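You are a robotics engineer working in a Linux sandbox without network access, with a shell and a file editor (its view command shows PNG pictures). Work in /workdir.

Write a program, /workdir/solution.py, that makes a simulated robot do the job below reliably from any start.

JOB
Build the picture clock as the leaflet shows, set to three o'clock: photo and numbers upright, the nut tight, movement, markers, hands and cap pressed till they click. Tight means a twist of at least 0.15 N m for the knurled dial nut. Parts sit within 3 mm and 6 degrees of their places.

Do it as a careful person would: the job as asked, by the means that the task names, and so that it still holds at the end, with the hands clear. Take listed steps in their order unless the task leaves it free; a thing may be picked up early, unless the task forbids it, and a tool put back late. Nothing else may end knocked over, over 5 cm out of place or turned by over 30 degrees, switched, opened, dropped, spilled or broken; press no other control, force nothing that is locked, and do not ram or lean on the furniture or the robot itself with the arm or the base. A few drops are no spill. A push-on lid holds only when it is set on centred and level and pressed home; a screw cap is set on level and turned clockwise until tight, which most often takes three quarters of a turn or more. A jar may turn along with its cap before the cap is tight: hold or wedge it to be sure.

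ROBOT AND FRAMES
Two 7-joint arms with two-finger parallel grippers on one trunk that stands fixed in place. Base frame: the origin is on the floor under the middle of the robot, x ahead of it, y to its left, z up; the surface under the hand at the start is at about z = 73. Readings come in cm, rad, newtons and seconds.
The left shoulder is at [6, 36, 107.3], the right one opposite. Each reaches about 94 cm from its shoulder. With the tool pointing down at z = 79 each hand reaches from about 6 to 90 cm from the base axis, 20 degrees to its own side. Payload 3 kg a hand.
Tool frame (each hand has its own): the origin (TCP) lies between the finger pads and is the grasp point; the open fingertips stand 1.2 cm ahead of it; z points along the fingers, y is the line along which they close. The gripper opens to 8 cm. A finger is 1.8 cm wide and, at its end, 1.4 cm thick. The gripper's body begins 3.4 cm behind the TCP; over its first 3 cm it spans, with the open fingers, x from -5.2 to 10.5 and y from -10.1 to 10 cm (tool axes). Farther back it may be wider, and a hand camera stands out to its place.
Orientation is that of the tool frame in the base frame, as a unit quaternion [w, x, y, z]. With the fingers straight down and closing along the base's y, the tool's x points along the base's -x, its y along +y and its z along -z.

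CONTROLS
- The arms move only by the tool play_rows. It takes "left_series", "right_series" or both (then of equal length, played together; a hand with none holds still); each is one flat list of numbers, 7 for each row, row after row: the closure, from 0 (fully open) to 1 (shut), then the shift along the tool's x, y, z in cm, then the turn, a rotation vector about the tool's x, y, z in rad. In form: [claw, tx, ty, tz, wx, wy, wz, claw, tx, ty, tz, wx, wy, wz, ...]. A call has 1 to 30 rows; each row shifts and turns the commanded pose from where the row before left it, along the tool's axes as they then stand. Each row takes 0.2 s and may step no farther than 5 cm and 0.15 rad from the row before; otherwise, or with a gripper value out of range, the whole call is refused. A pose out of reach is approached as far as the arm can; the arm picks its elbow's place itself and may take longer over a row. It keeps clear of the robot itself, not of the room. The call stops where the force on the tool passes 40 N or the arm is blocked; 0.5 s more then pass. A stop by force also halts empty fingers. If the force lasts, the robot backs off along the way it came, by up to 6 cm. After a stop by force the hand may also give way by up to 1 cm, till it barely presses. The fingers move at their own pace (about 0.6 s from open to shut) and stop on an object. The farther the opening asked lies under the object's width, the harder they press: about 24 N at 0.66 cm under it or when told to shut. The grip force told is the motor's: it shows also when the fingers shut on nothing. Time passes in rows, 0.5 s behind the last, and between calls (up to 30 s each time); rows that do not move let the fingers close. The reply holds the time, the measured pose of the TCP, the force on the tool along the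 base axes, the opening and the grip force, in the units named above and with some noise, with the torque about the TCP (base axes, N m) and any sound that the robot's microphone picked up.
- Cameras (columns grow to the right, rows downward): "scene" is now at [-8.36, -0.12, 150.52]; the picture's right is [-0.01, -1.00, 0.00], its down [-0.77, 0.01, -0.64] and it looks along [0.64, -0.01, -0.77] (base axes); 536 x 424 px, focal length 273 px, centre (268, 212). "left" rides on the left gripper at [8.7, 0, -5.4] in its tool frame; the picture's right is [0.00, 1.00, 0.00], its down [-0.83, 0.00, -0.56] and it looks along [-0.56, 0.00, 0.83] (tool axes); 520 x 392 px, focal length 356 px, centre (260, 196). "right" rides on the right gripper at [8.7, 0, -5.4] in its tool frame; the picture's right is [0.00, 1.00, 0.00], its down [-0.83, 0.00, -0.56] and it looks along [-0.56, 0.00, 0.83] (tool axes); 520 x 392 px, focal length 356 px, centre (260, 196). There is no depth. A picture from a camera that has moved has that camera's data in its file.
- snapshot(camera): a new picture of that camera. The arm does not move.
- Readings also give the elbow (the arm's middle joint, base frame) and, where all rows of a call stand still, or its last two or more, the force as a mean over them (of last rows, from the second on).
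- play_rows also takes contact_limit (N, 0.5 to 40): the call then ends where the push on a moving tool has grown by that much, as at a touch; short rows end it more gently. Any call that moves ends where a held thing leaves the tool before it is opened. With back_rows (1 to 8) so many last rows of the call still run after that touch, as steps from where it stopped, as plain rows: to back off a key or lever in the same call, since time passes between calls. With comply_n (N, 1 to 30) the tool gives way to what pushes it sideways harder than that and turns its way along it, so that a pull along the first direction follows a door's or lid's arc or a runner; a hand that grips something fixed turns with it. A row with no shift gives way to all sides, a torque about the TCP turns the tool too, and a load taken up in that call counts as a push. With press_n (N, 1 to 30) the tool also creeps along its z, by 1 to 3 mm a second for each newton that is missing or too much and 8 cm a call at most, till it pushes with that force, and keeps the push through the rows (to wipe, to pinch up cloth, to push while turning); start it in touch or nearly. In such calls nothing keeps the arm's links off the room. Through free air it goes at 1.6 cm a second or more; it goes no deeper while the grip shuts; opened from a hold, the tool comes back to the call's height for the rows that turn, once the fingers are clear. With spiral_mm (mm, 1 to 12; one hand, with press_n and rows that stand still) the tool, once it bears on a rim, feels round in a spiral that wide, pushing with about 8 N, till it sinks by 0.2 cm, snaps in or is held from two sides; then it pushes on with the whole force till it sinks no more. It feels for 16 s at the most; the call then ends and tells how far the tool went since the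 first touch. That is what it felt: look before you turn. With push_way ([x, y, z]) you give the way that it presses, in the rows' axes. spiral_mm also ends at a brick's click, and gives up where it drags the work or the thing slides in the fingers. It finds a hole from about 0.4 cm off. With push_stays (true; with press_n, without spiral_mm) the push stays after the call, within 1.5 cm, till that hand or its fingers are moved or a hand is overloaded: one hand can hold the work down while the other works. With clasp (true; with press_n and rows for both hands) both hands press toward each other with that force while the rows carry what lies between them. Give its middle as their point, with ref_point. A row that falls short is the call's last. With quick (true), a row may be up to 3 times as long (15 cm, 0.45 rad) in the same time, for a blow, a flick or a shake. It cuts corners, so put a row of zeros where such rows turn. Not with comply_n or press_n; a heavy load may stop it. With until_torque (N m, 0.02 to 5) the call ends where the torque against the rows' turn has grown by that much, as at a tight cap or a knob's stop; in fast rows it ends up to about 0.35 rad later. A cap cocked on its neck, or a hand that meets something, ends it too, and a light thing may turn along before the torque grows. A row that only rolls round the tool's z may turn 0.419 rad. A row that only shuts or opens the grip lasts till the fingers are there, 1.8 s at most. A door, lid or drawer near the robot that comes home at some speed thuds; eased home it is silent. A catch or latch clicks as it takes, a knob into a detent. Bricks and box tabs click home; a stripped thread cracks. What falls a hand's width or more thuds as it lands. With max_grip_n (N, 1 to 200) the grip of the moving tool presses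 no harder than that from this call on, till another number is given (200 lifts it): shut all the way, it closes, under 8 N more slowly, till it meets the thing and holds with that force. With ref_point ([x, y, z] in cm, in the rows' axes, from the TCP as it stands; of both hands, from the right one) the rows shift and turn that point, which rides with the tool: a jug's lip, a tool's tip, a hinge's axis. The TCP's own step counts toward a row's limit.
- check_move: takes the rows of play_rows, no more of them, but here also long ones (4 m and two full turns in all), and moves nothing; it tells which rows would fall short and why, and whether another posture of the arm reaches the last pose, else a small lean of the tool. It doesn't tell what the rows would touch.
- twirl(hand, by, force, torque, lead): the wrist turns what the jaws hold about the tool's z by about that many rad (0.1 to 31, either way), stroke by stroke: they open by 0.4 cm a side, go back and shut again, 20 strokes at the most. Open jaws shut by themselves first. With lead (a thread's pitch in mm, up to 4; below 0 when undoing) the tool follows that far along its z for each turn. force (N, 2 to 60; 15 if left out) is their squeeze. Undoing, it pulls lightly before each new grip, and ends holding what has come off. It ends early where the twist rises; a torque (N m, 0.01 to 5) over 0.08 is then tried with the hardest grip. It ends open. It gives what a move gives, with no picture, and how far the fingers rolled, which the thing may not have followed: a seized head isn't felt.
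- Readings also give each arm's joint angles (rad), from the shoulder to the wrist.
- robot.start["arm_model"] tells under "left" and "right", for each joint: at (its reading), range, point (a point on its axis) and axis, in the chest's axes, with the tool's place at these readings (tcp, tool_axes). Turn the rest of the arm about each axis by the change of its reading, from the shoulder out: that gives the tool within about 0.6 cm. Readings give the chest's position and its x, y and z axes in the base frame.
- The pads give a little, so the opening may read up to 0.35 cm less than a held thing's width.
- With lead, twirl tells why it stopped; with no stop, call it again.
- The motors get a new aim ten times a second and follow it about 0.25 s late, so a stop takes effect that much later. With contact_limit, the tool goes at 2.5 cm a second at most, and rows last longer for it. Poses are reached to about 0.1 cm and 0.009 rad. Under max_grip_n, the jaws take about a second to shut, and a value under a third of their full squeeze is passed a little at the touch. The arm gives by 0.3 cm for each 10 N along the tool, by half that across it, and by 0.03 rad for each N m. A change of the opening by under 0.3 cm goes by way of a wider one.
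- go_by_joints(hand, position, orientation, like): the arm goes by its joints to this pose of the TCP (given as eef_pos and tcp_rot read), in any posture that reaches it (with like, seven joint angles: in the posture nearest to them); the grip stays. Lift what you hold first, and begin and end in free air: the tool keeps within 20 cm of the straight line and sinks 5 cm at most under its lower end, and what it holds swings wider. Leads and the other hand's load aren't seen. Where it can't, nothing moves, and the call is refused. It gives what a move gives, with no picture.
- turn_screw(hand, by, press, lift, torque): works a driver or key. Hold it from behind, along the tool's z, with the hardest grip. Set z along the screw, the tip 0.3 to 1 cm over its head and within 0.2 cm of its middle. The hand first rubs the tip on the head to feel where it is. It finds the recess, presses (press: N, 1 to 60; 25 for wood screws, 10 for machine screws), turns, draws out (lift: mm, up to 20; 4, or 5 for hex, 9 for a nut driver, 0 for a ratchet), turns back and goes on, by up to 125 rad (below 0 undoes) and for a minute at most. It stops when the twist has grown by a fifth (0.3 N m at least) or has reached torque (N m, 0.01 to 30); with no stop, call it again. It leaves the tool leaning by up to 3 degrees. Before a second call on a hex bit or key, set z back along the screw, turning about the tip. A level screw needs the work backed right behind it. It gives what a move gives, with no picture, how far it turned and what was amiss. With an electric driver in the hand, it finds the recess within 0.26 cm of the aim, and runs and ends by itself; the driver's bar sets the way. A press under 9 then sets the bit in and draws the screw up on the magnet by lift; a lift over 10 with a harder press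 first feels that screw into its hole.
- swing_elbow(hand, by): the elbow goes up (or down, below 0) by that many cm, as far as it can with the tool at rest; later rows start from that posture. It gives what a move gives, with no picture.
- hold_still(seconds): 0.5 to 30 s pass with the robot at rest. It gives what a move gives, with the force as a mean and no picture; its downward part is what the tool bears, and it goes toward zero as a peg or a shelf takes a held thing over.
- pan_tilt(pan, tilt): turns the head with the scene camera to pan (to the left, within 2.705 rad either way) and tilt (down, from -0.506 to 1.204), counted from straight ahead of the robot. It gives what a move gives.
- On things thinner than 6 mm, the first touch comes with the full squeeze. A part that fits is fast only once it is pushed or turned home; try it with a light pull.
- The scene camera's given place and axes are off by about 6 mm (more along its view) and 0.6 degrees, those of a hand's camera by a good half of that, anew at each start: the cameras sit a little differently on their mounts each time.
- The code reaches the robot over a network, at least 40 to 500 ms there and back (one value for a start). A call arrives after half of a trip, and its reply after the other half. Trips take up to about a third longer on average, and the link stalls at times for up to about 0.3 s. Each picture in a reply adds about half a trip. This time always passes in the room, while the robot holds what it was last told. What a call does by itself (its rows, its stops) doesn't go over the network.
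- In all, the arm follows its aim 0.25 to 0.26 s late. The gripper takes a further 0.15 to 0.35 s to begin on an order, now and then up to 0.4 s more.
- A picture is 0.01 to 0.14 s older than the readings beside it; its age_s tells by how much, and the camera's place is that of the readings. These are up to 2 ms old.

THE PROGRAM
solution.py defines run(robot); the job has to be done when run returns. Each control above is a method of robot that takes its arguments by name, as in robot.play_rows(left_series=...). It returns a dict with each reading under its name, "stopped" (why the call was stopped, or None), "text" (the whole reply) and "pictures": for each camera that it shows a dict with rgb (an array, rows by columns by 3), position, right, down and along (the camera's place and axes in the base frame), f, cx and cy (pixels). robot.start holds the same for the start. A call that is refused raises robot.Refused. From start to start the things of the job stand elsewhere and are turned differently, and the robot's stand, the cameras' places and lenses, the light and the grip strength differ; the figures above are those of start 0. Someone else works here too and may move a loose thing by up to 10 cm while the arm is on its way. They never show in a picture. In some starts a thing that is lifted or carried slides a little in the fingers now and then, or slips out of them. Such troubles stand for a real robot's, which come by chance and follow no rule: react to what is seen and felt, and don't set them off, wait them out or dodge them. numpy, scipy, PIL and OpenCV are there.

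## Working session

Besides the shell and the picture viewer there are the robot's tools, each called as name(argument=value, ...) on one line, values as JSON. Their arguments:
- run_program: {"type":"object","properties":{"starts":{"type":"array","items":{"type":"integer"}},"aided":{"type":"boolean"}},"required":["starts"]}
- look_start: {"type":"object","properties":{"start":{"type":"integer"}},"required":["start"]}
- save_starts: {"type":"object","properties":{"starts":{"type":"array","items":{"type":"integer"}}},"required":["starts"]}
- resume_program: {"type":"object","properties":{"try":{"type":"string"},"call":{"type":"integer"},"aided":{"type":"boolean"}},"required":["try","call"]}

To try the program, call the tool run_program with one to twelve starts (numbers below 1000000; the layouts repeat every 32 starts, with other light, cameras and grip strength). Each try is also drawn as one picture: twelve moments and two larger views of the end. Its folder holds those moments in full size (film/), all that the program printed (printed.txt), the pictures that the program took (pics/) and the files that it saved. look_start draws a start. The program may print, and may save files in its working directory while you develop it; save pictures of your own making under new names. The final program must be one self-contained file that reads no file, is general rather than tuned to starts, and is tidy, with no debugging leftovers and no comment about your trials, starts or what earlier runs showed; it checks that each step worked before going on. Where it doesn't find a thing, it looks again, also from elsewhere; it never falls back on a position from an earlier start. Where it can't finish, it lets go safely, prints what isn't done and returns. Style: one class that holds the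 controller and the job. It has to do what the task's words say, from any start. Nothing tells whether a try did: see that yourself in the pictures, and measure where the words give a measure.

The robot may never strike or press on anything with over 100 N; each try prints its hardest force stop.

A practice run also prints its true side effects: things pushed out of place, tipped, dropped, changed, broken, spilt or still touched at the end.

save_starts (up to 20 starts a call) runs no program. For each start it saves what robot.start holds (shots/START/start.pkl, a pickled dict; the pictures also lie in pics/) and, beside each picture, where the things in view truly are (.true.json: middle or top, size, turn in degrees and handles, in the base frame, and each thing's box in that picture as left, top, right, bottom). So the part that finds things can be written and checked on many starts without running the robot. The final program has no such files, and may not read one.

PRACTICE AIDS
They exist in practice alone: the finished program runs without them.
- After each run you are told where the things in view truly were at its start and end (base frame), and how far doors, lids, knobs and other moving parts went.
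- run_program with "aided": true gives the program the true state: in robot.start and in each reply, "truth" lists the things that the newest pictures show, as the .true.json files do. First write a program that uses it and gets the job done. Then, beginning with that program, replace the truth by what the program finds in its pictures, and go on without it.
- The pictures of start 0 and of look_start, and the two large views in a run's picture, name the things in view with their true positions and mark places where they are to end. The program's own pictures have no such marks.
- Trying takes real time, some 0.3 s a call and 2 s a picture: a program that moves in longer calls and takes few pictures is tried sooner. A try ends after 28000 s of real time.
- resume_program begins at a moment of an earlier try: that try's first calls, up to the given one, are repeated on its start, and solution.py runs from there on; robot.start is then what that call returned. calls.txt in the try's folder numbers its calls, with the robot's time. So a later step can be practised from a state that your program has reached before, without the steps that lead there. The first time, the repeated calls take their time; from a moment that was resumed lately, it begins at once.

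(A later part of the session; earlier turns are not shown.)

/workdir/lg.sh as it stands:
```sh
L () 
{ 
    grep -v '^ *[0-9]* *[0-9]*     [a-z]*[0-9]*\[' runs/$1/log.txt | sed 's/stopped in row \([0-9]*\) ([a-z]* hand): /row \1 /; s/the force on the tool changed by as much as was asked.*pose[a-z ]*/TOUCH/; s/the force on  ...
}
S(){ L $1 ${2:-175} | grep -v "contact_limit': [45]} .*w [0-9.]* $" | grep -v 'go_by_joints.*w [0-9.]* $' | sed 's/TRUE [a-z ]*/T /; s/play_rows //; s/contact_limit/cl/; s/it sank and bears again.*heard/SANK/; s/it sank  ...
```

```bash
cd /workdir; cat dev/e_job.py
```

```text
# ---------------------------------------------------------------- the robot at work

SURVEY = [(x, y, yaw, pitch) for x, yaw, pitch, ys in (
    (66, -1.5, 0, (-29,)), (48, -1.5, 0, (-29,)), (58, -0.7, -0.05, (-28, -18, -8, 2)),
    (58, 0.7, -0.05, (-2, -12, -22, -32)), (36, 0, -0.2, (-32, -21, -10, 1))) for y in ys]
NUT_TORQUE = 0.2
CANDLE_SHIFT, DRAG = 3.6, 8.0
GIVE = 0.03  # cm that the arm gives for each newton


class ClockBuilder:
    """Moves the arms, keeps track of the parts and works through the leaflet's steps.

    A step that goes wrong raises RuntimeError; the hand is then freed and the step is tried afresh.
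    """

    def __init__(self, robot):
        self.robot, self.reading = robot, robot.start
        self.closure = dict.fromkeys(SIDES, 0.0)
        self.hand = "right"
        self.cameras = {hand: Bag(fault=np.eye(4), wood=None) for hand in SIDES}
        self.case = self.rack = self.leaflet = self.walls = self.obstacles = self.held = None
        self.steps, self.fitted, self.loose = [], [], []
        self.leads, self.blind_spots, self.failures, self.candle_homes = [], [], [], []
        self.offsets = cycle([(0, 0, 0, 0), (-2, 5, 0, 0), (3, 2, 0, 0)])
        self.mapped = False
        self.clicks = 0

    # -------- arms

    def tool(self, hand=None):
        hand = hand or self.hand
        turn = Rotation.from_quat(np.roll(self.reading[f"{hand}_tcp_rot"], -1)).as_rotvec()
        return rigid(self.reading[f"{hand}_eef_pos"], turn)

    def width(self):
        return self.reading[f"{self.hand}_width"]

    def note(self, reply):
        """Keeps a reply's readings and counts the clicks heard. True if nothing stopped the call."""
        self.reading = reply
        words = re.findall("[a-z]+", reply["text"])
        self.clicks += words.count("snap") - words.count("pop")
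        return not reply["stopped"]

    def series(self, hand, poses):
        """The argument of play_rows that leads through the poses."""
        steps = [inverse(first) @ second for first, second in zip(poses, poses[1:])]
        rows = [(self.closure[hand], *step[:3, 3], *turn_between(np.eye(4), step)) for step in steps]
        return {f"{hand}_series": [float(value) for row in rows for value in row]}

    def play(self, poses, **options):
        """Plays the hand through the poses. True if it got to the last one."""
        for first in range(0, len(poses) - 1, 30):
            done = self.note(self.robot.play_rows(**self.series(self.hand, poses[first:first + 31]), **options))
            if self.held and self.width() < 0.3:
                self.leads += [self.tool()[:3, 3], poses[first][:3, 3]]
                self.held = None
                raise RuntimeError("the part slipped out of the fingers")
            if not done:
                return False
        return True

    def move(self, goals, step=4.0, tolerance=1.0):
        """Moves through free air, coming to rest at each goal."""
        poses = [self.tool()]
        for goal in goals:
            if goal is goals[-1] or np.abs(goal - poses[-1]).max() > 0.01:
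                poses += path(self.hand, poses[-1], goal, step) + [goal]
        if not self.play(poses):
            raise RuntimeError(f"the arm was stopped: {self.reading['stopped']}")
        if np.linalg.norm(self.tool()[:3, 3] - goals[-1][:3, 3]) > tolerance:
            raise RuntimeError("the arm fell short")

    def settle(self, goal):
        """Makes up for the arm's friction with a few small corrections."""
        for _ in range(3):
            if np.abs(goal - self.tool())[:3, 3].max() > 0.04 or np.linalg.norm(turn_between(self.tool(), goal)) > 0.005:
                self.move([goal], 1.5)

    def creep(self, goal, limit, step=0.25):
        """Goes slowly toward the goal. False if a touch of limit newtons came first."""
        return self.play(sweep(self.hand, self.tool(), [goal, goal], step), contact_limit=limit)

    def grip(self, width):
        self.closure[self.hand] = 1 - width / 8
        self.play([self.tool()] * 2)

    def rise(self, by):
        self.move([raised(self.tool(), by)], 1.5, np.inf)

    def slack(self):
        """How far the held part can slide along the fingers before it leaves them."""
        return 1.2 - carry(self.held.pose, SHAPES[self.held.part.kind].corners)[:, 2].min()

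    def unwind(self):
        """Rolls the hand back if it has turned so far that its pose no longer tells which way round it came."""
        twist = SIDES[self.hand] * (self.reading[f"{self.hand}_joint angles"][6] + np.pi / 4)
        if abs(twist - posture(self.hand, self.tool()[None]).twist[0]) > np.pi:
            self.play([self.tool() @ yawed((0, 0, 0), share * twist) for share in np.linspace(0, 0.4, 10)])

    def travel(self, goal, opening=None, tolerance=1.0):
        """Takes the hand and its load to the goal, over all that stands between."""
        self.unwind()
        load = finger_points(max(self.width(), opening or 0))
        if self.held:
            points = carry(self.held.pose, SHAPES[self.held.part.kind].points)
            load = np.vstack([load, points, points + self.slack() * UP])
        waypoints = route(self.hand, self.tool(), goal, load, self.room())
        if opening:
            self.closure[self.hand] = 1 - opening / 8
        self.move(waypoints, 3.0 if self.held else 4.0, tolerance)

    def swing(self, goal):
        """Goes by the joints to a pose high over the table, which leaves the arm untwisted with its elbow up."""
        for _ in range(3):
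            if self.tool()[2, 3] < 96:
                self.travel(READY[self.hand], tolerance=np.inf)
        if self.tool()[2, 3] < TABLE + 16:
            raise RuntimeError("the arm can't rise")
        outward = np.arctan2(36 - SIDES[self.hand] * goal[1, 3], goal[0, 3] - 6)
        orientation = np.roll(Rotation.from_matrix(goal[:3, :3]).as_quat(), 1)
        if not self.note(self.robot.go_by_joints(hand=self.hand, position=goal[:3, 3].tolist(), orientation=orientation.tolist(),
                                                 like=[float(outward), 0, 0, 2.3, 0, 1, 0])):
            raise RuntimeError(f"the arm was stopped: {self.reading['stopped']}")

    def untwist(self):
        """Gives the arm a good posture again if it is twisted or stretched."""
        joints = self.reading[f"{self.hand}_joint angles"]
        if joints[1] < 0 or abs(joints[2]) > 0.5 or joints[3] < 1.0:
            self.swing(READY[self.hand])

    def use(self, hand):
        """Makes this the working hand; the other one goes out of its way."""
        for self.hand in SIDES:
            if self.hand != hand and gap(self.tool(), PARKED[self.hand]) > 2:
                self.swing(PARKED[self.hand])
        self.hand = hand
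        if hand:
            self.untwist()

    def within_reach(self, hand, goals):
        self.use(hand)
        poses = sweep(hand, self.tool(), goals, 100, 1.0)
        return "every row is in reach" in self.robot.check_move(**self.series(hand, poses))["text"]

    # -------- what stands where

    def boards(self):
        """What parts can lie on."""
        photo = [(SHAPES["photo"], self.case @ step.seat) for step in self.fitted if step.kind == "photo"]
        return [(SHAPES["case"], self.case), (SHAPES["rack"], self.rack)] + photo

    def screens(self):
        """What parts can hide behind."""
        return self.boards() + [(SHAPES["leaflet"], self.leaflet)] + [solid_of(part) for part in self.loose if part.kind == "candle"]

    def built(self):
        return [(SHAPES[step.kind], self.case @ step.seat) for step in self.fitted]

    def solids(self, *without):
        return (self.boards()[:2] + self.built() + [(SHAPES["hanger"], self.case)]
                + [solid_of(part) for part in self.loose if not any(part is other for other in without)])

    def heights(self, *without):
        return np.maximum(self.obstacles, relief(self.solids(*without)))

    def room(self):
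        return widened(self.heights())

    def sockets(self):
        return np.vstack([carry(pose, np.c_[holes, np.zeros(len(holes))])[:, :2] for pose, holes in (
            (self.case, [*TILE_HOLES.values(), *STUD_HOLES]), (self.rack, RACK_ROUND_HOLES + RACK_SQUARE_HOLES))])

    def kinds_left(self):
        return list(dict.fromkeys(step.kind for step in self.steps[len(self.fitted):]))

    def forget(self, part):
        """Takes the part off the list. The map can't do without a candle, and has to be made anew."""
        self.loose = [other for other in self.loose if other is not part]
        self.mapped &= part.kind != "candle"

    # -------- looking

    def picture(self, hand):
        return dict(self.robot.snapshot(camera=hand)["pictures"][hand], tool=self.tool(hand))

    def look(self):
        return make_view(self.picture(self.hand), self.hand, self.width(), self.cameras[self.hand])

    def look_at(self, point, earlier=(), distance=27, pitches=(-0.4, -0.15, 0.15, 0.45)):
        """A view of the point from the best place within reach, away from the earlier views' places."""
        tools = np.array([viewing_pose(point, yaw, pitch, distance) for yaw in turns(12) for pitch in pitches])
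        eyes = (tools @ MOUNT)[:, :3, 3]
        cost = (np.tile([0, 0.2, 0.6, 1.2], 12) + 10 * (tools[:, 0, 3] > 78)
                + [5 * hidden(point[None], eye, self.screens())[0] for eye in eyes]
                + sum(3 * np.exp(-((eyes - view.eye) ** 2).sum(1) / 100) for view in earlier))
        room, options = self.room(), []
        for hand in SIDES:
            turn = np.abs(posture(hand, tools).yaw - posture(hand, self.tool(hand)[None]).yaw)
            total = cost + effort(hand, tools, 8, room) + 0.15 * turn + 0.5 * (hand != self.hand)
            options += [(total[k], hand, k) for k in np.flatnonzero(np.isfinite(total))]
        for _, hand, k in sorted(options)[:5]:
            if self.within_reach(hand, [tools[k]]):
                self.travel(tools[k], 8)
                return [self.look()]
        return []

    def scan(self):
        """Both hands take pictures of the table from well above it."""
        pictures = {hand: [] for hand in SIDES}
        self.closure = dict.fromkeys(SIDES, 0.0)
        for x, y, yaw, pitch in np.add(SURVEY, next(self.offsets)):
            goals = {"left": tool_pose((0, 0, 0), yaw, pitch), "right": tool_pose((0, 0, 0), yaw or min(0, y / 64), pitch)}
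            ways = {hand: sweep(hand, self.tool(hand), [shifted(goal, (x, y + 42 * (hand == "left"), 105) - (goal @ MOUNT)[:3, 3])], 4.5)
                    for hand, goal in goals.items()}
            rows, series = max(map(len, ways.values())) + 1, {}
            for hand, poses in ways.items():
                series.update(self.series(hand, poses + poses[-1:] * (rows - len(poses))))
            if not self.note(self.robot.play_rows(**series)):
                raise RuntimeError(f"the arms were stopped: {self.reading['stopped']}")
            for hand in SIDES:
                pictures[hand].append(self.picture(hand))
        for hand in SIDES:
            self.cameras[hand].wood = wood_hue(pictures[hand])
        return [make_view(picture, hand, 8, self.cameras[hand]) for hand in SIDES for picture in pictures[hand]]

    def fit_boards(self, views, case, rack, reaches):
        return calibrate(views, [(SHAPES["case face"], case), (SHAPES["rack"], rack)], self.cameras, reaches)

    def find_boards(self, views):
        case = find_board(views, [*TILE_HOLES.values(), *STUD_HOLES], CASE_TOP, QUARTER)
        rack = find_board(views, RACK_ROUND_HOLES + RACK_SQUARE_HOLES, RACK_TOP, np.pi)
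        case, rack = self.fit_boards(views, case, rack, (0.8, 0.6, 0.4, 0.25, 0.15, 0.1))
        if agreement(views, SHAPES["case face"], case) < 0.3:
            raise RuntimeError("the case was not found")
        self.case = upright_case(views, case)
        self.rack = max(rack, rack @ yawed((0, 0, 0), np.pi), key=lambda pose: agreement(views, SHAPES["rack"], pose))
        self.steps = leaflet_steps(self.case)

    def close_views(self, hand, point):
        """Views from all round the point, from as near as the hand works."""
        tools = np.array([tool_pose(point, yaw) for yaw in turns(16)])
        yaws = posture(hand, tools).yaw
        usable = [k for k in np.argsort(yaws) if effort(hand, tools[k], 8, self.room())[0] < 2]
        views = []
        for k in dict.fromkeys(part[0] for part in (usable, usable[len(usable) // 3:], usable[2 * len(usable) // 3:], usable[-1:]) if part):
            if self.within_reach(hand, [tools[k]]):
                self.travel(tools[k], 8)
                views.append(self.look())
        return views

    def survey(self):
        """Maps the table: the case, the rack, what is in the way, and the loose parts."""
        if self.obstacles is not None:
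            self.use(None)
        self.hand, self.mapped = "right", False
        for part in self.loose:
            part.inspected = False
        views = self.scan()
        if not self.fitted:
            self.find_boards(views)
        elif not self.case_at(seek_case(views, self.case, self.built())):
            raise RuntimeError("the case was not found")
        self.leaflet = find_leaflet(views, self.boards())
        self.walls = find_walls(views, self.boards(), self.leaflet)
        columns = find_columns(views, self.boards())
        candles = list(find_candles(views, find_obstacles(columns, self.boards(), [], self.walls), self.boards()))
        self.candle_homes = self.candle_homes or [candle.pose[:2, 3] for candle in candles]
        self.loose = [part for part in self.loose if part.kind != "candle"] + candles
        riddles = self.take_stock(views, relief(self.boards()[:1]) == 0 if self.obstacles is None else np.ones(CELLS, bool))
        self.obstacles = find_obstacles(columns, self.boards(), self.loose, self.walls)
        unclear = sorted(riddles + [part for part in self.loose if doubtful(part)], key=lambda part: -part.merit)
        self.blind_spots = apart(map(hub_of, unclear), 6) + blind_spots(views, self.screens(), self.walls)
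        if not self.fitted:
            views += self.close_views("left", self.rack[:3, 3] + (RACK_TOP + 4.5) * UP)
            views += self.close_views("right", self.case[:3, 3] + (CASE_TOP + 3.5) * UP)
            self.case, self.rack = self.fit_boards(views, self.case, self.rack, (0.25, 0.15, 0.1, 0.07))
        self.mapped = True

    def take_stock(self, views, wanted, leaners=()):
        """Brings the list of loose parts up to date for the wanted cells. Returns the fits that were too poor for it."""
        screens, wanted = self.screens(), wanted & (distance_to(self.walls > 0) > 0.6)
        for part in self.loose:
            shown = best_views(views, hub_of(part), screens, 4) if part.kind != "candle" else []
            if shown and wanted[map_cells(hub_of(part))] and (doubtful(part) or merit(shown, part.kind, part.pose, screens) < 0.3):
                self.forget(part)
        known = self.built()[2 * (len(self.fitted) > 1):] + [(SHAPES["hanger"], self.case)] + [solid_of(part) for part in self.loose]
< truncated lines 291-497 >
...s not where it was")
            if np.linalg.norm(turn_between(before, part.pose)) > 0.3:
                return False
        self.recognise(part, views)
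        return part.inspected and part.number == number and np.linalg.norm(turn_between(before, part.pose)) < 0.3

    def pick(self, part, move):
        """Pinches the part and lifts it. False if it turns out to be fast in the case."""
        goal, how = part.pose @ move.hold, HANDLING[part.kind]
        self.settle(raised(goal, 2.6))
        untouched = self.creep(raised(goal, 0.2), 4, 0.3)
        if self.tool()[2, 3] - goal[2, 3] < (0.8 if untouched else 0.25):
            self.settle(goal)
            self.grip(0)
        self.forget(part)
        if not (0.5 < self.width() < move.opening - 0.15 if move.rough else -0.4 < self.width() - how.width < 0.25):
            self.leads.append(hub_of(part))
            if self.width() > 0.3:
                self.grip(move.opening)
            raise RuntimeError("the fingers did not get the part")
        pose = inverse(self.tool()) @ part.pose
        self.held = Bag(part=part, pose=shifted(pose, (0, -carry(pose, np.mean(how.band) * UP)[1], 0)), sure=not move.rough, tries=0)
        pull, part.clicked = 25 if part.clicked else 2.5, False
        on_case, lifted = relief(self.boards()[:1])[map_cells(hub_of(part))] > 0, raised(self.tool(), 1.0)
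        if on_case and part.kind != "photo" and not any(self.creep(lifted, pull, 0.1) for _ in range(2)):
            self.release()
            return False
        self.rise(2.5)
        return True

    def drag(self, part, move):
        """Sets one finger on the part and draws it along the table."""
        goal, way = part.pose @ move.hold, (move.end - part.pose)[:3, 3]
        self.settle(raised(goal, 1.0))
        self.forget(part)
        self.leads.append(hub_of(part) + way / 2)
        if not self.creep(raised(goal, -0.4), 2, 0.15):
            tool = self.tool()
            self.play([tool] * 4 + path(self.hand, tool, shifted(tool, way), 0.4), press_n=4, push_way=(-tool[2, :3]).tolist())
        self.rise(4)

    def holding_at(self, pose):
        """The tool pose that puts the held part at this pose."""
        return pose @ inverse(self.held.pose)

    def release(self):
        width, self.held = self.width(), None
        self.grip(width + 0.9)

    def lay(self, end):
        """Puts the held part down on the table in that pose."""
        part = self.held.part
        over = 1.8 + self.slack() + (0 if self.held.sure else SHAPES[part.kind].extent)
        self.travel(self.holding_at(raised(end, over)))
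        sure = self.held.sure and self.check_hold(self.look())
        goal = self.holding_at(end)
        if effort(self.hand, raised(goal, 0.3), self.width(), self.room())[0] == np.inf:
            goal = shifted(self.tool(), (0, 0, goal[2, 3] - self.tool()[2, 3]))
        if sure:
            self.settle(raised(goal, 1.0))
        if not self.creep(raised(goal, -0.4), 2, 0.15):
            self.move([raised(self.tool(), max(0, GIVE * (self.reading[f"{self.hand}_contact_force"][2] - 1)))])
        part.pose, part.layings = self.tool() @ self.held.pose, part.layings + 1
        self.release()
        self.rise(5)
        tilt = QUARTER * round(lean(part.pose) / QUARTER) * (part.kind == "nut")
        if sure and abs(lean(part.pose) - tilt) < 0.25:
            yaw = np.arctan2(part.pose[1, 2], part.pose[0, 2]) if tilt else heading(part.pose)
            part.pose = resting(part.kind, tilt, 0, yaw, hub_of(part), TABLE)
            self.loose.append(part)
        else:
            self.leads.append(hub_of(part))
        self.mapped &= part.layings % 4 != 0

    def press(self, kind):
        """Pushes straight down, feeling round for the hole. The nut sinks too little for that to be felt, and is rubbed round once."""
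        tool = self.tool()
        push = dict(press_n=HANDLING[kind].force, push_way=(-tool[2, :3]).tolist())
        if kind == "nut":
            self.play([tool] * 3 + [shifted(tool, (x, y, 0)) for x, y in ring(0.2, count=16)] + [tool], **push)
        else:
            self.play([tool] * 4, spiral_mm=2.5, **push)

    def above_seat(self, step):
        return (self.tool() @ self.held.pose)[2, 3] - (self.case @ step.seat)[2, 3]

    def push_home(self, step):
        """Lowers the held part into its seat, ledge by ledge. True once it has clicked or, if it has no catch, is down."""
        def home():
            return self.clicks > clicks or self.above_seat(step) < {"nut": 0.75, "photo": 0.3}.get(step.kind, -np.inf)

        clicks, force = self.clicks, HANDLING[step.kind].force
        for _ in range(4):
            self.creep(raised(self.tool(), -self.above_seat(step) - 0.4), 3)
            if not home() and self.above_seat(step) < 0.35:
                self.creep(raised(self.tool(), -0.3 - GIVE * force), force, 0.08)
            before = self.above_seat(step)
            if not home():
                self.press(step.kind)
            if home() or not 0.3 < self.above_seat(step) < before - 0.25:
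                break
        return home()

    def line_up(self, seat, height):
        """Looks at the held part and the case, and brings the part that high over its seat. Returns the tool's goal."""
        view = self.look()
        if not self.check_hold(view):
            raise RuntimeError("the part has turned over in the fingers")
        self.check_case(view)
        goal = self.holding_at(self.case @ seat)
        if effort(self.hand, raised(goal, 0.3), self.width() + 0.8, self.room(), True)[0] == np.inf:
            raise RuntimeError("the hand can't reach the seat with the part as it is held")
        self.settle(raised(goal, height))
        return goal

    def insert(self, step, end):
        """Takes the held part to its seat and presses it home."""
        entry, seat = HANDLING[step.kind].entry, inverse(self.case) @ end
        self.travel(self.holding_at(raised(end, entry + 4)))
        self.line_up(seat, entry + 0.7)
        for _ in range(3):
            goal = self.line_up(seat, entry + 0.7)
            if self.push_home(step):
                if step.kind == "nut" and self.above_seat(step) < 0.27:
                    self.held.pose = self.held.pose @ rigid(2 * KINDS["nut"].hub, (np.pi, 0, 0))
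                    raise RuntimeError("the nut slides past its thread: it is upside down")
                return self.release()
            self.rise(goal[2, 3] + entry + 0.9 - self.tool()[2, 3])
        raise RuntimeError("the part would not go into its seat")

    def straddle_nut(self, step):
        """Looks where the case is now and sets the open fingers round the nut. Returns the tool's pose there."""
        self.rise(TABLE + 8.5 - self.tool()[2, 3])
        self.check_case(self.look())
        axis, yaws, room = (self.case @ step.seat)[:3, 3] + 1.45 * UP, turns(24), self.room()
        costs = effort(self.hand, [tool_pose(axis + 0.7 * UP, yaw) for yaw in yaws], 3.8, room)
        tool = tool_pose(axis, yaws[np.argmin(sum(np.roll(np.minimum(costs, 50), k) for k in range(-5, 6)))])
        self.travel(raised(tool, 2), 3.8)
        self.settle(raised(tool, 2))
        if not self.creep(tool, 5, 0.4):
            raise RuntimeError("the fingers did not get round the nut")
        self.settle(tool)
        return tool

    def tighten(self, step):
        """Turns the nut down its thread till it stands up to the twist that counts as tight."""
        for _ in range(4):
            self.straddle_nut(step)
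            self.note(self.robot.twirl(hand=self.hand, by=20, force=25, torque=NUT_TORQUE + 0.05, lead=0.2))
            self.grip(3.8)
            tool = self.straddle_nut(step)
            self.grip(0)
            if abs(self.width() - HANDLING["nut"].width) > 0.5:
                self.grip(3.8)
                self.unfit(step)
                raise RuntimeError("the nut is not on its thread")
            self.play([tool @ yawed((0, 0, 0), turn) for turn in np.arange(0, 0.6, 0.04)], until_torque=NUT_TORQUE)
            tight = "torque" in (self.reading["stopped"] or "")
            self.grip(3.8)
            if tight:
                return
        raise RuntimeError("the nut would not tighten")

    def unfit(self, step):
        """Notes that the step's part is not in its seat after all, and has to be looked for there."""
        self.fitted.remove(step)
        self.leads.append((self.case @ step.seat)[:3, 3])

    def seated_pose(self, step, views):
        """The pose in which the views show the step's part in its seat; None if it is not there, or is raised."""
        seat, model = self.case @ step.seat, SHAPES[step.kind]
        blockers = self.boards()[:1] + [(SHAPES[other.kind], self.case @ other.seat) for other in self.fitted if other is not step]
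        spread = (0.03, 0.03, 0.3, 0.01, 0.01, 0.2 * (step.kind not in ROUND))
        fits = [refine(views, model, seat @ yawed((0, 0, 0), spin), spread, (0.25, 0.15, 0.1, 0.05), blockers, seat)
                for spin in (turns(72) if step.kind in BLADES else [0])]
        score, pose = max(((agreement(views, model, fit, blockers), fit) for fit in fits), key=lambda one: one[0])
        log('  verify', step.name, dp(seat, pose), round(score, 2), true_near(carry(seat, model.middle)))  #DBG
        return pose if score > (0.5 if step.kind in BLADES else 0.25) and abs(pose[2, 3] - seat[2, 3]) < 0.3 else None

    def sits_right(self, step, pose):
        return pose is not None and abs(turn_between(self.case @ step.seat, pose)[2]) < (0.06 if step.kind in BLADES else 0.1)

    def verify(self, step):
        """Looks whether the part has stayed in its seat, if need be from two more sides."""
        self.rise(6)
        views = [self.look()]
        self.check_case(views[0])
        if self.sits_right(step, self.seated_pose(step, views)):
            return
        for _ in range(2):
            views += self.look_at((self.case @ step.seat)[:3, 3], views, 20)
        pose = self.seated_pose(step, views[1:])
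        if self.sits_right(step, pose):
            return
        self.unfit(step)
        if pose is not None and step.kind in BLADES:
            seat, self.leads = self.case @ step.seat, []
            self.loose.append(new_part(step.kind, seat @ yawed((0, 0, 0), turn_between(seat, pose)[2]), 1.0, 0.9, clicked=True))
        raise RuntimeError("the part does not sit right")

    # -------- the job

    def bring(self, step):
        """One go at the step's part: it ends seated, or better placed or better known for the next go."""
        part, move = self.choose(step)
        self.failures.append(part.pose @ move.hold)
        wanted = self.inspect(part, move)
        if wanted and move.drags:
            return self.drag(part, move)
        if wanted and not self.pick(part, move):
            if part.kind == step.kind and gap(part.pose, self.case @ step.seat) < 0.5:
                return self.fitted.append(step)
            raise RuntimeError("the part is fast in the case")
        self.failures.pop()
        if not wanted:
            self.rise(4)
        elif move.final:
            self.insert(step, move.end)
            self.fitted.append(step)
        else:
            self.lay(move.end)

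    def attempt(self, step):
        """Carries the step on from where it stands."""
        if not self.mapped:
            self.survey()
        if step in self.fitted:
            self.look_at((self.case @ step.seat)[:3, 3], distance=20)
        else:
            self.bring(step)
        if step in self.fitted:
            if step.kind == "nut":
                self.tighten(step)
            self.verify(step)
            step.done = True

    def free_hand(self):
        """Lifts the hand clear and puts down what it holds."""
        self.rise(max(1.0, TABLE + 11 - self.tool()[2, 3]))
        if self.held:
            self.untwist()
            part, hold, heights = self.held.part, inverse(self.held.pose), self.heights()
            part.pose, spots = self.tool() @ self.held.pose, open_spots(heights, self.held.tries + 3)[-3:]
            self.held.tries += 1
            options = [(hold, end, cost) for end, cost in layings(part, hold, spots, heading(part.pose), not self.held.sure)]
            moves = cheapest_moves(self.hand, options, self.width() + 0.8, widened(heights))
            self.lay(moves[0].end if moves else shifted(part.pose, np.r_[spots[0][0], TABLE + 2] - hub_of(part)))

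    def persist(self, action, done, setbacks):
        """Repeats the action till done() holds, freeing the hand after each of at most so many setbacks."""
        trouble = False
        for _ in range(3 * setbacks):
            try:
                if trouble or self.held:
                    self.free_hand()
                    trouble = False
                action()
            except (RuntimeError, self.robot.Refused) as error:
                trouble, setbacks = True, setbacks - 1
                print("Setback:", error)
            if done():
                return
            if setbacks < 0:
                break
        raise LookupError("it failed too often")

    def review(self):
        """Looks over the finished clock from three sides and tells whether all that shows is still in its seat."""
        views = []
        self.persist(lambda: views.extend(self.look_at(self.case[:3, 3] + 4 * UP, views, 24)), lambda: len(views) > 2, 3)
        self.case_at(follow_case(views, [(self.case, 0.25)], self.built(), 0.33))
        amiss = [step.name for step in self.steps[3:] if not self.sits_right(step, self.seated_pose(step, views))]
        print(f"Not seen in its seat at the end: {', '.join(amiss)}." if amiss else "The clock is built and set to three o'clock.")

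    def build(self):
        try:
            self.persist(self.survey, lambda: self.mapped, 2)
            for step in self.steps:
                self.persist(lambda: self.attempt(step), lambda: step.done, 12)
            self.review()
        except LookupError as error:
            left = [step.name for step in self.steps if not step.done] or ["the last look" if self.steps else "the whole clock"]
            print(f"Gave up on {left[0]}: {error}. Not done: {', '.join(left)}.")
        if self.obstacles is not None:
            self.withdraw()

    def withdraw(self):
        """Leaves both hands empty and clear of the clock."""
        try:
            self.persist(lambda: self.use(None), lambda: self.hand is None, 3)
        except LookupError:
            print("The hands could not be parked.")
            if self.held:
                self.held = None
                self.creep(raised(self.tool(), TABLE + 1.4 - self.tool()[2, 3]), 3)
                self.release()
                self.play(sweep(self.hand, self.tool(), [raised(self.tool(), 8)]))


def run(robot):
    ClockBuilder(robot).build()
```

```bash
cd /workdir; sed -n 286,500p dev/e_job.py
```

```text
        for part in self.loose:
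            shown = best_views(views, hub_of(part), screens, 4) if part.kind != "candle" else []
            if shown and wanted[map_cells(hub_of(part))] and (doubtful(part) or merit(shown, part.kind, part.pose, screens) < 0.3):
                self.forget(part)
        known = self.built()[2 * (len(self.fitted) > 1):] + [(SHAPES["hanger"], self.case)] + [solid_of(part) for part in self.loose]
        parts, riddles = find_parts(views, self.kinds_left(), leaners, relief(self.boards()), screens, self.sockets(), wanted, known)
        self.loose += parts
        return riddles

    def search(self, place, kind):
        """Looks from two sides for parts around the place, and hardest for those of this kind."""
        point, views = np.r_[place[:2], TABLE + 0.8 + relief(self.boards())[map_cells(place)]], []
        for _ in range(2):
            views += self.look_at(point, views)
        if views:
            self.take_stock(views, away_from(place) < 16, [kind])

    def case_at(self, pose):
        if pose is not None:
            self.case = pose
        return pose is not None

    def check_case(self, view):
        """Follows the case, which slides easily. If it has gone far, the table has to be mapped anew."""
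        blockers = self.built() + ([(SHAPES[self.held.part.kind], view.tool @ self.held.pose)] if self.held else [])
        near = [(shifted(self.case, (x, y, 0)), 0.25) for x, y in [(0, 0), *ring(0.5, count=4)]]
        far = [(self.case @ yawed((x, y, 0), turn), 0.5) for x, y in ring(1.0, count=4) for turn in (-0.12, 0, 0.12)]
        if not any(self.case_at(follow_case([view], guesses, blockers, enough))
                   for guesses, enough in ((near, 0.6), (near + far, 0.4))):
            self.mapped = False
            raise RuntimeError("the case is not where it was")

    def check_hold(self, view):
        """Measures how the part sits in the fingers, where it may have slid, swung or spun. True if that could be seen."""
        kind, start = self.held.part.kind, view.tool @ self.held.pose
        model, enough = SHAPES[kind], 0.58 if kind in BLADES else 0.35
        pinch = view.tool @ rigid(carry(self.held.pose, np.mean(HANDLING[kind].band) * UP))

        def fit(shifts, swings, spins, spread, doubt):
            starts = [pinch @ rigid((x, 0, z), (0, swing, 0)) @ inverse(pinch) @ start @ yawed((0, 0, 0), spin)
                      for (x, z), swing, spin in product(shifts, swings, spins)]
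            fits = [refine([view], model, pose, spread, (0.3,) * (len(spins) > 1) + (0.15, 0.1, 0.05), frame=pinch) for pose in starts]
            return max(((agreement([view], model, pose) - doubt, pose) for pose in fits), key=lambda one: one[0])

        around, free = ((0, 0), (0, 0.35), (-0.35, 0), (0.35, 0)), (0.15, 0.08, 0.25, 0.08, 0.15, 0.15)
        fits = [fit(((0, 0), (-0.2, 0), (0.2, 0)), [0], [0], (0.1, 0.03, 0.03, 0.005, 0.01, 0.04), 0),
                fit(around, [0], [0], (0.15, 0.08, 0.2, 0.06, 0.06, 0.12), 0.08), fit(around, (-0.3, 0.3), [0], free, 0.15)]
        spins = np.linspace(-0.7, 0.7, 15) if kind in SPINNING else [0]
        if kind in SPINNING:
            fits.append(fit([(0, 0)], [0], spins, (0.1, 0.03, 0.03, 0.005, 0.01, 0.1), 0.03))
        if max(score for score, _ in fits) < enough + 0.15:
            fits.append(fit(around[:2], (-0.6, -0.3, 0, 0.3, 0.6), spins, free, 0.1 if kind in BLADES else 0.2))
            fits.append(fit(around, (-1.5, -1.2, -0.9, -0.6, 0.6, 0.9, 1.2, 1.5), [0], free, 0.2))
            fits.append(fit([(0, z) for z in np.arange(0.3, self.slack() + 0.4, 0.4)], [0], [0], free, 0.15))
        log('  fits', *[f'{s:.2f} {dp(self.held.pose, inverse(view.tool) @ p)}' for s, p in fits[:2]], *[f'{s:.2f}' for s, p in fits[2:]])  #DBG
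        score, pose = max(fits, key=lambda one: one[0])
        self.held.sure = score > enough
        if self.held.sure:
            self.held.pose = inverse(view.tool) @ pose
        return self.held.sure

    # -------- choosing a part and a way to move it

    def candidates(self, step):
        """The loose parts that may be the step's part; the likeliest first."""
        def doubt(part):
            return (part.number != step.number) + 0.5 * (not upright(part)) + doubtful(part) - 0.2 * part.layings - part.merit

        return sorted((part for part in self.loose if part.kind == step.kind and part.number in (step.number, None)), key=doubt)

    def in_the_way(self, step):
        """The loose parts that lie on the case where the step's part is to go."""
        taken = distance_to(relief([(SHAPES[step.kind], self.case @ step.seat)]) > 0) < 1.0
        return [part for part in self.loose if (taken & (relief([solid_of(part)]) > 0)).any()]

    def moves(self, part, step):
        """Ways to bring the part to its seat, or else nearer to that by putting it down afresh; the best first."""
        heights, seat = self.heights(part), self.case @ step.seat
        room, spots = widened(heights), open_spots(heights)
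        seats = [seat @ yawed((0, 0, 0), turn) for turn in turns(24 if part.kind in ROUND else 1)]
        seated = Bag(kind=step.kind, pose=seat)
        afresh = min((cost for hand in SIDES for _, cost in pickups(seated, hand, room, manners(seated)[0])), default=9)
        for manner in manners(part):
            ready = part.kind == step.kind and part.number == step.number and upright(part) and not manner.rough
            release, moves = (manner.opening if manner.rough else HANDLING[part.kind].width) + 0.8, []
            for hand in SIDES:
                holds = pickups(part, hand, room, manner, self.failures)
                direct = [(hold, end, cost) for hold, cost in holds for end in seats
                          if ready and (part.kind not in BLADES or hold[:3, 0] @ BLADES[part.kind] > 0.45)]
                anew = [(hold, end, cost + more + afresh + 1.2 + 2 * part.layings * ready)
                         for hold, cost in holds[:8 if lean(part.pose) < 0.7 or manner.rough else None]
                         for end, more in layings(part, hold, spots, heading(seat), manner.rough)]
                for options, final in ((direct, True), (anew, False)):
                    moves += [Bag(final=final, **vars(move), **vars(manner)) for move in cheapest_moves(hand, options, release, room)]
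            yield from sorted(moves, key=lambda move: move.cost)[:24:3]

    def shifts(self, part, manner, ends):
        """Moves that take the part to one of the ends, given as (pose, cost); the best first."""
        room, moves = widened(self.heights(part)), []
        for hand in SIDES:
            options = [(hold, end, cost + more) for hold, cost in pickups(part, hand, room, manner, self.failures) for end, more in ends]
            moves += [Bag(final=False, **vars(move), **vars(manner))
                      for move in cheapest_moves(hand, options, manner.opening, room, manner.lenient)]
        return sorted(moves, key=lambda move: move.cost)

    def drags(self, part):
        """Moves that draw the part along the table with one finger, to where a hand can pinch it."""
        heights, ends = self.heights(part), []
        for x, y in ring(DRAG, count=12):
            way = [shifted(part.pose, (share * x, share * y, 0)) for share in (0.25, 0.5, 0.75, 1)]
            if not heights[relief([(SHAPES[part.kind], pose) for pose in way]) > 0].any():
                ends.append((way[-1], access(Bag(kind=part.kind, pose=way[-1]), heights, [])))
        return self.shifts(part, manner_of(8, drags=True), ends)

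    def candle_shifts(self, candle, part):
        """Moves that set a candle a little off its place, so that a hand can get at the part beside it."""
        home = min(self.candle_homes, key=lambda place: np.linalg.norm(place - candle.pose[:2, 3]))
        untouched = np.linalg.norm(home - candle.pose[:2, 3]) < 1
        heights, others, ends = self.heights(candle), self.heights(candle, part), []
        for place in ring(CANDLE_SHIFT, *home, count=12):
            end = shifted(candle.pose, np.r_[place - candle.pose[:2, 3], 0])
            if distance_to(heights > 0)[map_cells(place)] > 1.8:
                cost = access(part, np.maximum(others, relief([(SHAPES["candle"], end)])), self.failures)
                ends.append((end, min(cost, 30 if untouched else np.inf) - 0.2 * gap(end, part.pose)))
        return self.shifts(candle, manners(candle)[0], ends)

    def clearings(self, part, step):
        """For a part that no hand can get at: (neighbour, move) that would make room for one."""
        near = [other for other in self.loose if other is not part and gap(other.pose, part.pose) < 11]
        candles = [other for other in near if other.kind == "candle"]
        for other in near:
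            if other.kind != "candle" and access(part, self.heights(part, other), self.failures) < np.inf:
                yield from ((other, move) for move in self.moves(other, step))
        if candles and access(part, self.heights(part, *candles), self.failures) < np.inf:
            yield from sorted(((candle, move) for candle in candles for move in self.candle_shifts(candle, part)),
                              key=lambda option: option[1].cost)

    def options(self, step):
        """(part, move) that would bring the step on, if only by making room; the best first."""
        blocking, parts = self.in_the_way(step), self.candidates(step)
        for part in blocking[:1] or parts:
            yield from ((part, move) for move in self.moves(part, step))
        for part in blocking or [part for part in parts if not doubtful(part)]:
            yield from self.clearings(part, step)
            yield from ((part, move) for move in self.drags(part))

    def choose(self, step):
        """The best option that the arm can carry out. Looks again, nearby and then all over, while there is none."""
        tried = None
        while True:
            while self.leads:
                known = list(self.loose)
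                self.search(self.leads.pop(0), step.kind)
                if any(part.kind == step.kind and not any(part is old for old in known) for part in self.loose):
                    self.leads = []
            stock = [(id(part), part.kind, part.number) for part in self.loose]
            for part, move in self.options(step) if stock != tried else ():
                grasp, end = part.pose @ move.hold, move.end @ move.hold
                if self.within_reach(move.hand, [raised(grasp, 7), grasp, raised(grasp, 7), raised(end, 6), end]):
                    return part, move
            tried = stock
            alike = [part for part in self.loose if part.kind == LOOK_ALIKES.get(step.kind) and not part.inspected]
            if alike:
                self.make_sure(max(alike, key=lambda part: part.merit))
            elif self.blind_spots:
                self.leads, self.blind_spots = self.blind_spots, []
            elif step.surveys < 2:
                step.surveys, tried = step.surveys + 1, None
                self.survey()
            else:
                raise LookupError("its part is not to be found within reach")

    # -------- handling a part

    def recognise(self, part, views):
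        """Puts the part's kind, way of lying and number right by close views. It counts as inspected if only the number is new."""
        blockers = self.solids(part)
        spot = spot_at(hub_of(part), KINDS[part.kind].paint, part.width, relief(self.boards()), self.sockets())
        other = None
        if part.kind not in LARGE or part.merit < 0.6:
            other = identify(views, self.kinds_left(), spot, blockers, [part.kind] * doubtful(part))
        same = not other or lies_alike(part, other)
        if not same:
            margin = 0.01 + 0.05 * part.inspected + 0.1 * np.linalg.norm(hub_of(other) - hub_of(part))
            same = other.merit < merit(views, part.kind, part.pose, blockers) + margin
        if not same:
            part.kind, part.pose, part.merit, part.number = other.kind, other.pose, other.merit, None
        read_face(views, part, blockers)
        part.inspected = same

    def make_sure(self, part):
        """Looks at the part from two sides and at a slant, which tells it from its look-alikes."""
        views = []
        for _ in range(2):
            views += self.look_at(hub_of(part), views, 18, (0.15, 0.05, 0.3, 0.45))
        if views:
            self.recognise(part, views)
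        part.inspected = True

    def inspect(self, part, move):
        """Comes down over the part and looks at it twice. True if it is what it seemed and lies as it did."""
        before, number, views, blockers = part.pose, part.number, [], self.solids(part)
        self.travel(raised(part.pose @ move.hold, 7), move.opening)
        for height in (7, 2.6):
            reached = not views or self.creep(raised(part.pose @ move.hold, height), 5, 0.5)
            views.append(self.look())
            part.pose = track(views, part, blockers)
            part.merit = merit(views[-1:], part.kind, part.pose, blockers)
            if part.merit < 0.28 or not reached:
                self.forget(part)
                self.leads.append(hub_of(part))
                raise RuntimeError("the part is not where it was")
            if np.linalg.norm(turn_between(before, part.pose)) > 0.3:
                return False
        self.recognise(part, views)
```

```bash
cd /workdir; . lg.sh; S 039_start201 170 | grep -v "go_by_joints\|fits \|calib" | cut -c1-170 | head -150; cat dev/z_debug.py
```

```text
   0      0 SURVEY
  71    109   case [68.06 -12.99 h-89.9 l0.0] rack [66.02 12.44 73.00 h-89.9 l0.0] cpu 86
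  71    109 STEP movement real 476 cpu 87
  74    120   choose movement[59.03 -49.14 h5.7 l0.0] m0.83 right    final cost 0.0 open 2.4 [59.03 -49.14 76.20 y96 p-0] -> [68.06 -12.99 76.70 y0 p-0]
  78    128   inspect True movement[58.98 -48.98 h5.8 l0.0] m0.82 d[-0.05  0.16  0.  ] r[0.   0.   0.12] T [59.0, -49.8, 76.1] y6.0 t0
  87    142   picked w True 1.09 bend [0.44] [-0.187, 0.501, -0.049, 2.213, 0.052, 0.433, -1.948]
  88    146   INJECT drop movement 12 21 [66.49 -18.61 85.81 y14 p0]
  89    147 !! Setback: the part slipped out of the fingers
  89    147 FREE
  90    148 STEP movement real 532 cpu 96
  90    148   search [ 66.49 -18.56  85.82]
  96    156     new ['movement[70.88 -31.46 h-104.7 l0.0] m0.81'] gone []
  97    156   choose movement[70.88 -31.46 h-104.7 l0.0] m0.81 right    final cost 0.0 open 2.4 [70.88 -31.46 76.20 y-15 p-0] -> [68.06 -12.99 76.70 y0 p-0]
 101    171   inspect True movement[70.94 -31.48 h-105.4 l0.0] m0.80 d[ 0.06 -0.02  0.  ] r[ 0.    0.   -0.74] T [70.1, -31.3, 76.1] y-105.0 t0
 110    186   picked w True 1.12 bend [0.64] [0.333, 0.752, -0.281, 1.775, 0.314, 0.661, 0.141]
 112    190   hold d[-0.   -0.01 -0.05] r[ 0.01  0.2  -0.23] agr 0.59->0.75 mid [ 67.33 -12.84  83.99] [68.03 -12.83 80.84 h-89.9 l0.1] T [67.2, -12.8, 
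 112    190   case [68.06 -13.00 h-89.9 l0.0] d[-0.   -0.01  0.  ] r agr 0.83
 116    194   hold d[0.01 0.   0.02] r[ 0.09  0.2  -0.31] agr 0.71->0.74 mid [ 67.44 -12.98  80.45] [68.13 -12.98 77.29 h-89.6 l0.2] T [67.2, -13.0, 80.
 116    194   case [68.06 -12.99 h-89.9 l0.0] d[0.   0.01 0.  ] r[ 0 agr 0.82
 120    200     {'cl': 3} pos [68.18, -13.01, 78.01] F [1.5, 0.3, -0.6] w 1.12 row 12 TOUCH
 121    203     {'spiral_mm': 2.5, 'press_n': 20} pos [68.17, -12.98, 76.74] F [1.0, -0.4, -0.2] w 1.12 row 3 SANK
 121    203   home True [-0.02 0.04 0.55 h-0.1 l0.1] seat [0.00 0.00 0.50 h0.0 l0.0]
 124    206   case [68.02 -12.98 h-90.0 l0.0] d[-0.05  0.01  0.  ] r agr 0.95
 124    206   verify movement d[-0.01 -0.01  0.1 ] r[-0.07 -0.49 -0.19] 0.68 T [67.2, -13.0, 76.7] y-90.0 t0
 124    206 STEP photo real 624 cpu 110
 124    206   search [ 23.29 -19.02  73.8 ]
 133    227     new [] gone []
 133    227   search [66.48 51.93 73.4 ]
 142    248     new [] gone []
 142    248   search [ 85.11 -22.37  73.4 ]
 151    262     new [] gone []
 151    262   search [ 85.77 -12.83  73.4 ]
 157    269     new [] gone []
 157    269   search [ 79.  -13.8]
 163    279     new [] gone []
 163    279   search [32.8 38.8]
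 174    300     new [] gone []
 174    300   search [32.8 20.6]
 184    320     new [] gone []
 184    320   search [ 33.6 -59.4]
 195    348     new [] gone []
 195    348 SURVEY
 239    386   case [67.98 -12.99 h-90.0 l0.0] rack [66.02 12.44 73.00 h-89.9 l0.0] cpu 55
 239    386   search [ 84.92 -24.46  73.4 ]
 247    424     new [] gone []
 247    424   search [ 67.46 -16.7   75.5 ]
 253    433     new [] gone []
 253    433   search [25.3   9.21 74.26]
 262    453     new [] gone []
 262    453   search [ 25.4  -13.91  74.25]
 273    477     new [] gone []
 273    477   search [ 85.71 -14.04  73.4 ]
 281    489     new [] gone []
 281    489   search [86.55 -3.16 73.4 ]
 287    495     new [] gone []
 287    495   search [ 89.8 -61.6]
 293    506     new [] gone []
 293    506   search [ 72.8 -61.8]
 301    521     new [] gone []
 301    521   search [ 79.2 -12.4]
 307    530     new [] gone []
 307    530   search [ 33.4 -56.2]
 307    530     new [] gone []
 307    530 SURVEY
 351    567   case [67.98 -13.00 h-90.0 l0.0] rack [66.02 12.44 73.00 h-89.9 l0.0] cpu 65
 351    567   search [ 66.97 -16.21  76.36]
 359    608     new [] gone []
 359    608   search [ 84.29 -16.74  74.26]
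 365    619     new [] gone []
 365    619   search [ 83.49 -27.17  74.26]
 371    626     new [] gone []
 371    626   search [56.76 29.45 73.4 ]
 380    643     new [] gone []
 380    643   search [34.4 24. ]
 388    657     new [] gone []
 388    657   search [34.2 43. ]
 398    675     new [] gone []
 398    675   search [ 35.2 -57.6]
 409    699     new [] gone []
 409    699   search [34.2  2.8]
 417    713     new [] gone []
 417    713 !! Gave up on photo: its part is not to be found within reach. Not done: photo, nut, tile 9, stud 1, hour hand, minute hand, cap.
 422    725 END 265 MB real 1481 cpu 310


# ================= development wrapper =================
import pickle, time, os, traceback, copy
cv2.setNumThreads(1)
np.set_printoptions(precision=2, suppress=True, linewidth=200, legacy='1.25')
LOG = open('log.txt', 'w'); CTX = open('ctx.pkl', 'wb'); T0 = time.time(); TRUTH = open('truth.pkl', 'wb')
class Proxy:
    def __init__(s, robot): s.r = robot; s.start = robot.start; s.Refused = robot.Refused; s.n = 0; s.t = 0; s.truth = None; s.last = robot.start
    def __getattr__(s, name):
        def call(**k):
            try: rep = getattr(s.r, name)(**k)
            except s.Refused as e: log('  REFUSED', name, str(e)[:200]); raise
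            s.n += 1; s.t = rep.get('t', s.t); s.truth = rep.get('truth') or s.truth
            if rep.get('truth'): pickle.dump((s.n, rep['truth']), TRUTH); TRUTH.flush()
            opts = {a: b for a, b in k.items() if 'series' not in a and a not in ('push_way', 'hand', 'position', 'orientation', 'like')}
            if name == 'check_move':
                if 'every row' not in rep['text']: log('  check_move', rep['text'][:200])
            elif name != 'snapshot':
                h = B.hand or 'right'; heard = re.findall(r'heard[^\n]*', rep['text'])
                if opts or rep['stopped'] or heard or VERBOSE:
                    log('   ', name, opts, 'pos', rep[h + '_eef_pos'], 'F', rep[h + '_contact_force'], 'w', rep[h + '_width'], (rep['stopped'] or '')[:110], *heard)
                if name == 'twirl': log('     ', rep[h + '_joint angles'], [l for l in rep['text'].split('\n') if 'roll' in l][:1])
            return rep
        return call
VERBOSE = False; INJECT = True
def log(*a): print(f'{R.n:4d} {R.t:6.0f}', *a, file=LOG, flush=True)
def pp(p): return f'[{p[0,3]:.2f} {p[1,3]:.2f} {p[2,3]:.2f} h{np.degrees(heading(p)):.1f} l{np.degrees(lean(p)):.1f}]'
def tp(p): return f'[{p[0,3]:.2f} {p[1,3]:.2f} {p[2,3]:.2f} y{np.degrees(np.arctan2(-p[0,1],p[1,1])):.0f} p{np.degrees(np.arcsin(p[2,0])):.0f}]'
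def dp(a, b): return f'd{b[:3,3]-a[:3,3]} r{np.degrees(turn_between(a,b))}'
def pt(p): return f'{p.kind}{"" if p.number is None else p.number}{pp(p.pose)} m{p.merit:.2f}'
def true_near(at):
    ts = [t for t in R.truth or [] if 'case' not in t['name'] and 'rack' not in t['name']]
    if not ts: return ''
    t = min(ts, key=lambda t: np.linalg.norm(np.array(t['centre']) - at)); return f"TRUE {t['name']} {t['centre']} y{t.get('yaw')} t{t.get('tilt')}"
def state(s): return {k: v for k, v in vars(s).items() if k not in ('robot', 'reading', 'walls', 'obstacles', 'stage', 'offsets')}
class Debug(ClockBuilder):
    stage = ''
    def look(s):
        v = super().look()
        pickle.dump(dict(n=R.n, stage=s.stage, hand=v.hand, width=v.width, told=v.told, tool=v.tool, f=v.f, state=state(s)), CTX); CTX.flush(); return v
    def survey(s):
        s.stage = 'survey'; log('SURVEY'); t = time.process_time(); super().survey()
        log('  case', pp(s.case), 'rack', pp(s.rack), 'cpu', round(time.process_time() - t))
        for p in s.loose: log('   ', pt(p))
        pickle.dump((np.float16(s.walls), np.float16(s.obstacles)), open(f'maps{R.n}.pkl', 'wb'))
    def search(s, place, kind):
        s.stage = 'search'; old = list(s.loose); log('  search', place); super().search(place, kind)
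        log('    new', [pt(p) for p in s.loose if not any(p is o for o in old)], 'gone', [pt(o) for o in old if not any(p is o for p in s.loose)])
    def attempt(s, step):
        if time.time() - T0 > 3000: raise LookupError('watchdog')
        log('STEP', step.name, f'real {time.time()-T0:.0f} cpu {time.process_time():.0f}'); pickle.dump(state(s), open(f'st/{R.n}.pkl', 'wb'))
        return super().attempt(step)
    def choose(s, step):
        p, m = super().choose(step); log('  choose', pt(p), m.hand, 'ROOM' * (p.kind != step.kind), 'DRAG' * m.drags, 'OFF' * abs(m.aside), 'final' if m.final else 'ROUGH' if m.rough else 'aside', f'cost {m.cost:.1f} open {m.opening:.1f}', tp(p.pose @ m.hold), '->', tp(m.end @ m.hold)); return p, m
    def make_sure(s, part):
        s.stage = 'sure'; a = pt(part); super().make_sure(part); log('  sure', a, '->', pt(part), true_near(hub_of(part)))
    def inspect(s, part, move):
        s.stage = 'inspect'; a = part.pose; ok = None
        try: ok = super().inspect(part, move); return ok
        finally: log('  inspect', ok, pt(part), dp(a, part.pose), true_near(hub_of(part)))
    def pick(s, part, move):
        s.stage = 'pick'; g = part.pose @ move.hold; r = super().pick(part, move); log('  picked w', r, s.width(), 'bend', posture(s.hand, s.tool()[None]).bend, s.reading[s.hand + '_joint angles']); return r
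    def fit_boards(s, *a):
        r = super().fit_boards(*a); log('  calib', *[f'{h} {dp(np.eye(4), c.fault)}' for h, c in s.cameras.items()], pp(r[0]), pp(r[1])); return r
    def check_hold(s, view):
        a = s.held.pose; r = super().check_hold(view); m = SHAPES[s.held.part.kind]; p = view.tool @ s.held.pose
        log('  hold', dp(a, s.held.pose), f'agr {agreement([view], m, view.tool @ a):.2f}->{agreement([view], m, p):.2f}', 'mid', carry(p, m.middle), pp(p), true_near(carry(p, m.middle))); return r
    def check_case(s, view, *a):
        b = s.case
        try: return super().check_case(view, *a)
        finally: log('  case', pp(s.case), dp(b, s.case)[:22], f"agr {agreement([view], SHAPES['case face'], s.case, s.built()):.2f}")
    def unwind(s):
        a = s.reading[s.hand + '_joint angles']; n = R.n; super().unwind()
        if R.n != n: log('  unwind', a, '->', s.reading[s.hand + '_joint angles'])
    def swing(s, goal):
        a = s.reading[s.hand + '_joint angles']; super().swing(goal)
        if abs(a[2]) > 1.2: log('  swing', s.hand, a, '->', s.reading[s.hand + '_joint angles'])
    tries = {}
    def holding_at(s, pose):
        return super().holding_at(pose)
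    dropped = set()
    def play(s, poses, **o):
        if INJECT and s.held and s.stage == 'insert' and not o and s.held.part.kind not in s.dropped:
            s.dropped.add(s.held.part.kind)
            if RNG.random() < 0.8 and s.held.part.kind != 'nut':
                k = int(min(len(poses) - 4, 26) * RNG.random() ** 1.5); rows = s.series(s.hand, poses[:k + 4]); name, = rows
                for i in range(k, k + 3): rows[name][7 * i] = 1 - (s.width() + 1.5) / 8
                s.note(R.play_rows(**rows)); log('  INJECT drop', s.held.part.kind, k, len(poses), tp(s.tool())); s.rise(0.01); s.grip(0)
        return super().play(poses, **o)
    def find_boards(s, v):
        super().find_boards(v)
        if INJECT: s.steps = [t for t in s.steps if t.kind not in MARKERS or t.name in ('tile 9', 'stud 1')]
    def kinds_left(s): return list(dict.fromkeys(super().kinds_left() + ['tile', 'stud'] * INJECT))
    def withdraw(s):
        try:
            s.stage = 'final'; s.look_at(carry(s.case, (7, 7, 5)), distance=13)
        except Exception as e: log('final look', e)
        return super().withdraw()
    def insert(s, *a): s.stage = 'insert'; s.tries[a[0].kind] = s.tries.get(a[0].kind, 0) + 1; return super().insert(*a)
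    def lay(s, end): s.stage = 'lay'; log('  lay', pp(end)); return super().lay(end)
    def above_seat(s, step):
        import inspect
        if INJECT and step.kind == 'nut' and s.tries['nut'] == 1 and inspect.stack()[1].function == 'insert': log('  INJECT flip'); return 0
        return super().above_seat(step)
    def push_home(s, step):
        ok = super().push_home(step); log('  home', ok, pp(inverse(s.case) @ s.tool() @ s.held.pose), 'seat', pp(step.seat)); return ok
    def verify(s, step):
        s.stage = 'verify'; return super().verify(step)
    def free_hand(s): s.stage = 'free'; log('FREE'); return super().free_hand()
_print = print
def print(*a, **k):
    if not k: _print(f'{R.n:4d} {R.t:6.0f} !!', *a, file=LOG, flush=True)
    if 'Setback' not in str(a[0]): _print(*a, **k)
RESUME = None
def run(robot):
    global R, B, RNG
    RNG = np.random.default_rng(int(abs(robot.start['left_eef_pos'][0] * 1e4 + robot.start['right_eef_pos'][1] * 100)))
    os.makedirs('st', exist_ok=True); R = Proxy(robot); B = Debug(R)
    try:
        if RESUME:
            d, n = RESUME; d = '/workdir/runs/' + d; R.n = n; vars(B).update(pickle.load(open(f'{d}/st/{n}.pkl', 'rb')))
            f = max((int(f[4:-4]) for f in os.listdir(d) if f.startswith('maps') and int(f[4:-4]) <= n))
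            B.walls, B.obstacles = map(np.float32, pickle.load(open(f'{d}/maps{f}.pkl', 'rb')))
            pickle.dump((np.float16(B.walls), np.float16(B.obstacles)), open(f'maps{n}.pkl', 'wb'))
            if 'left_eef_pos' not in B.reading: B.reading = R.hold_still(seconds=0.5)
        B.build()
    except Exception:
        log(traceback.format_exc()); _print(traceback.format_exc()[-600:])
    import resource; log('END', resource.getrusage(0).ru_maxrss >> 10, 'MB', f'real {time.time()-T0:.0f} cpu {time.process_time():.0f}')
```

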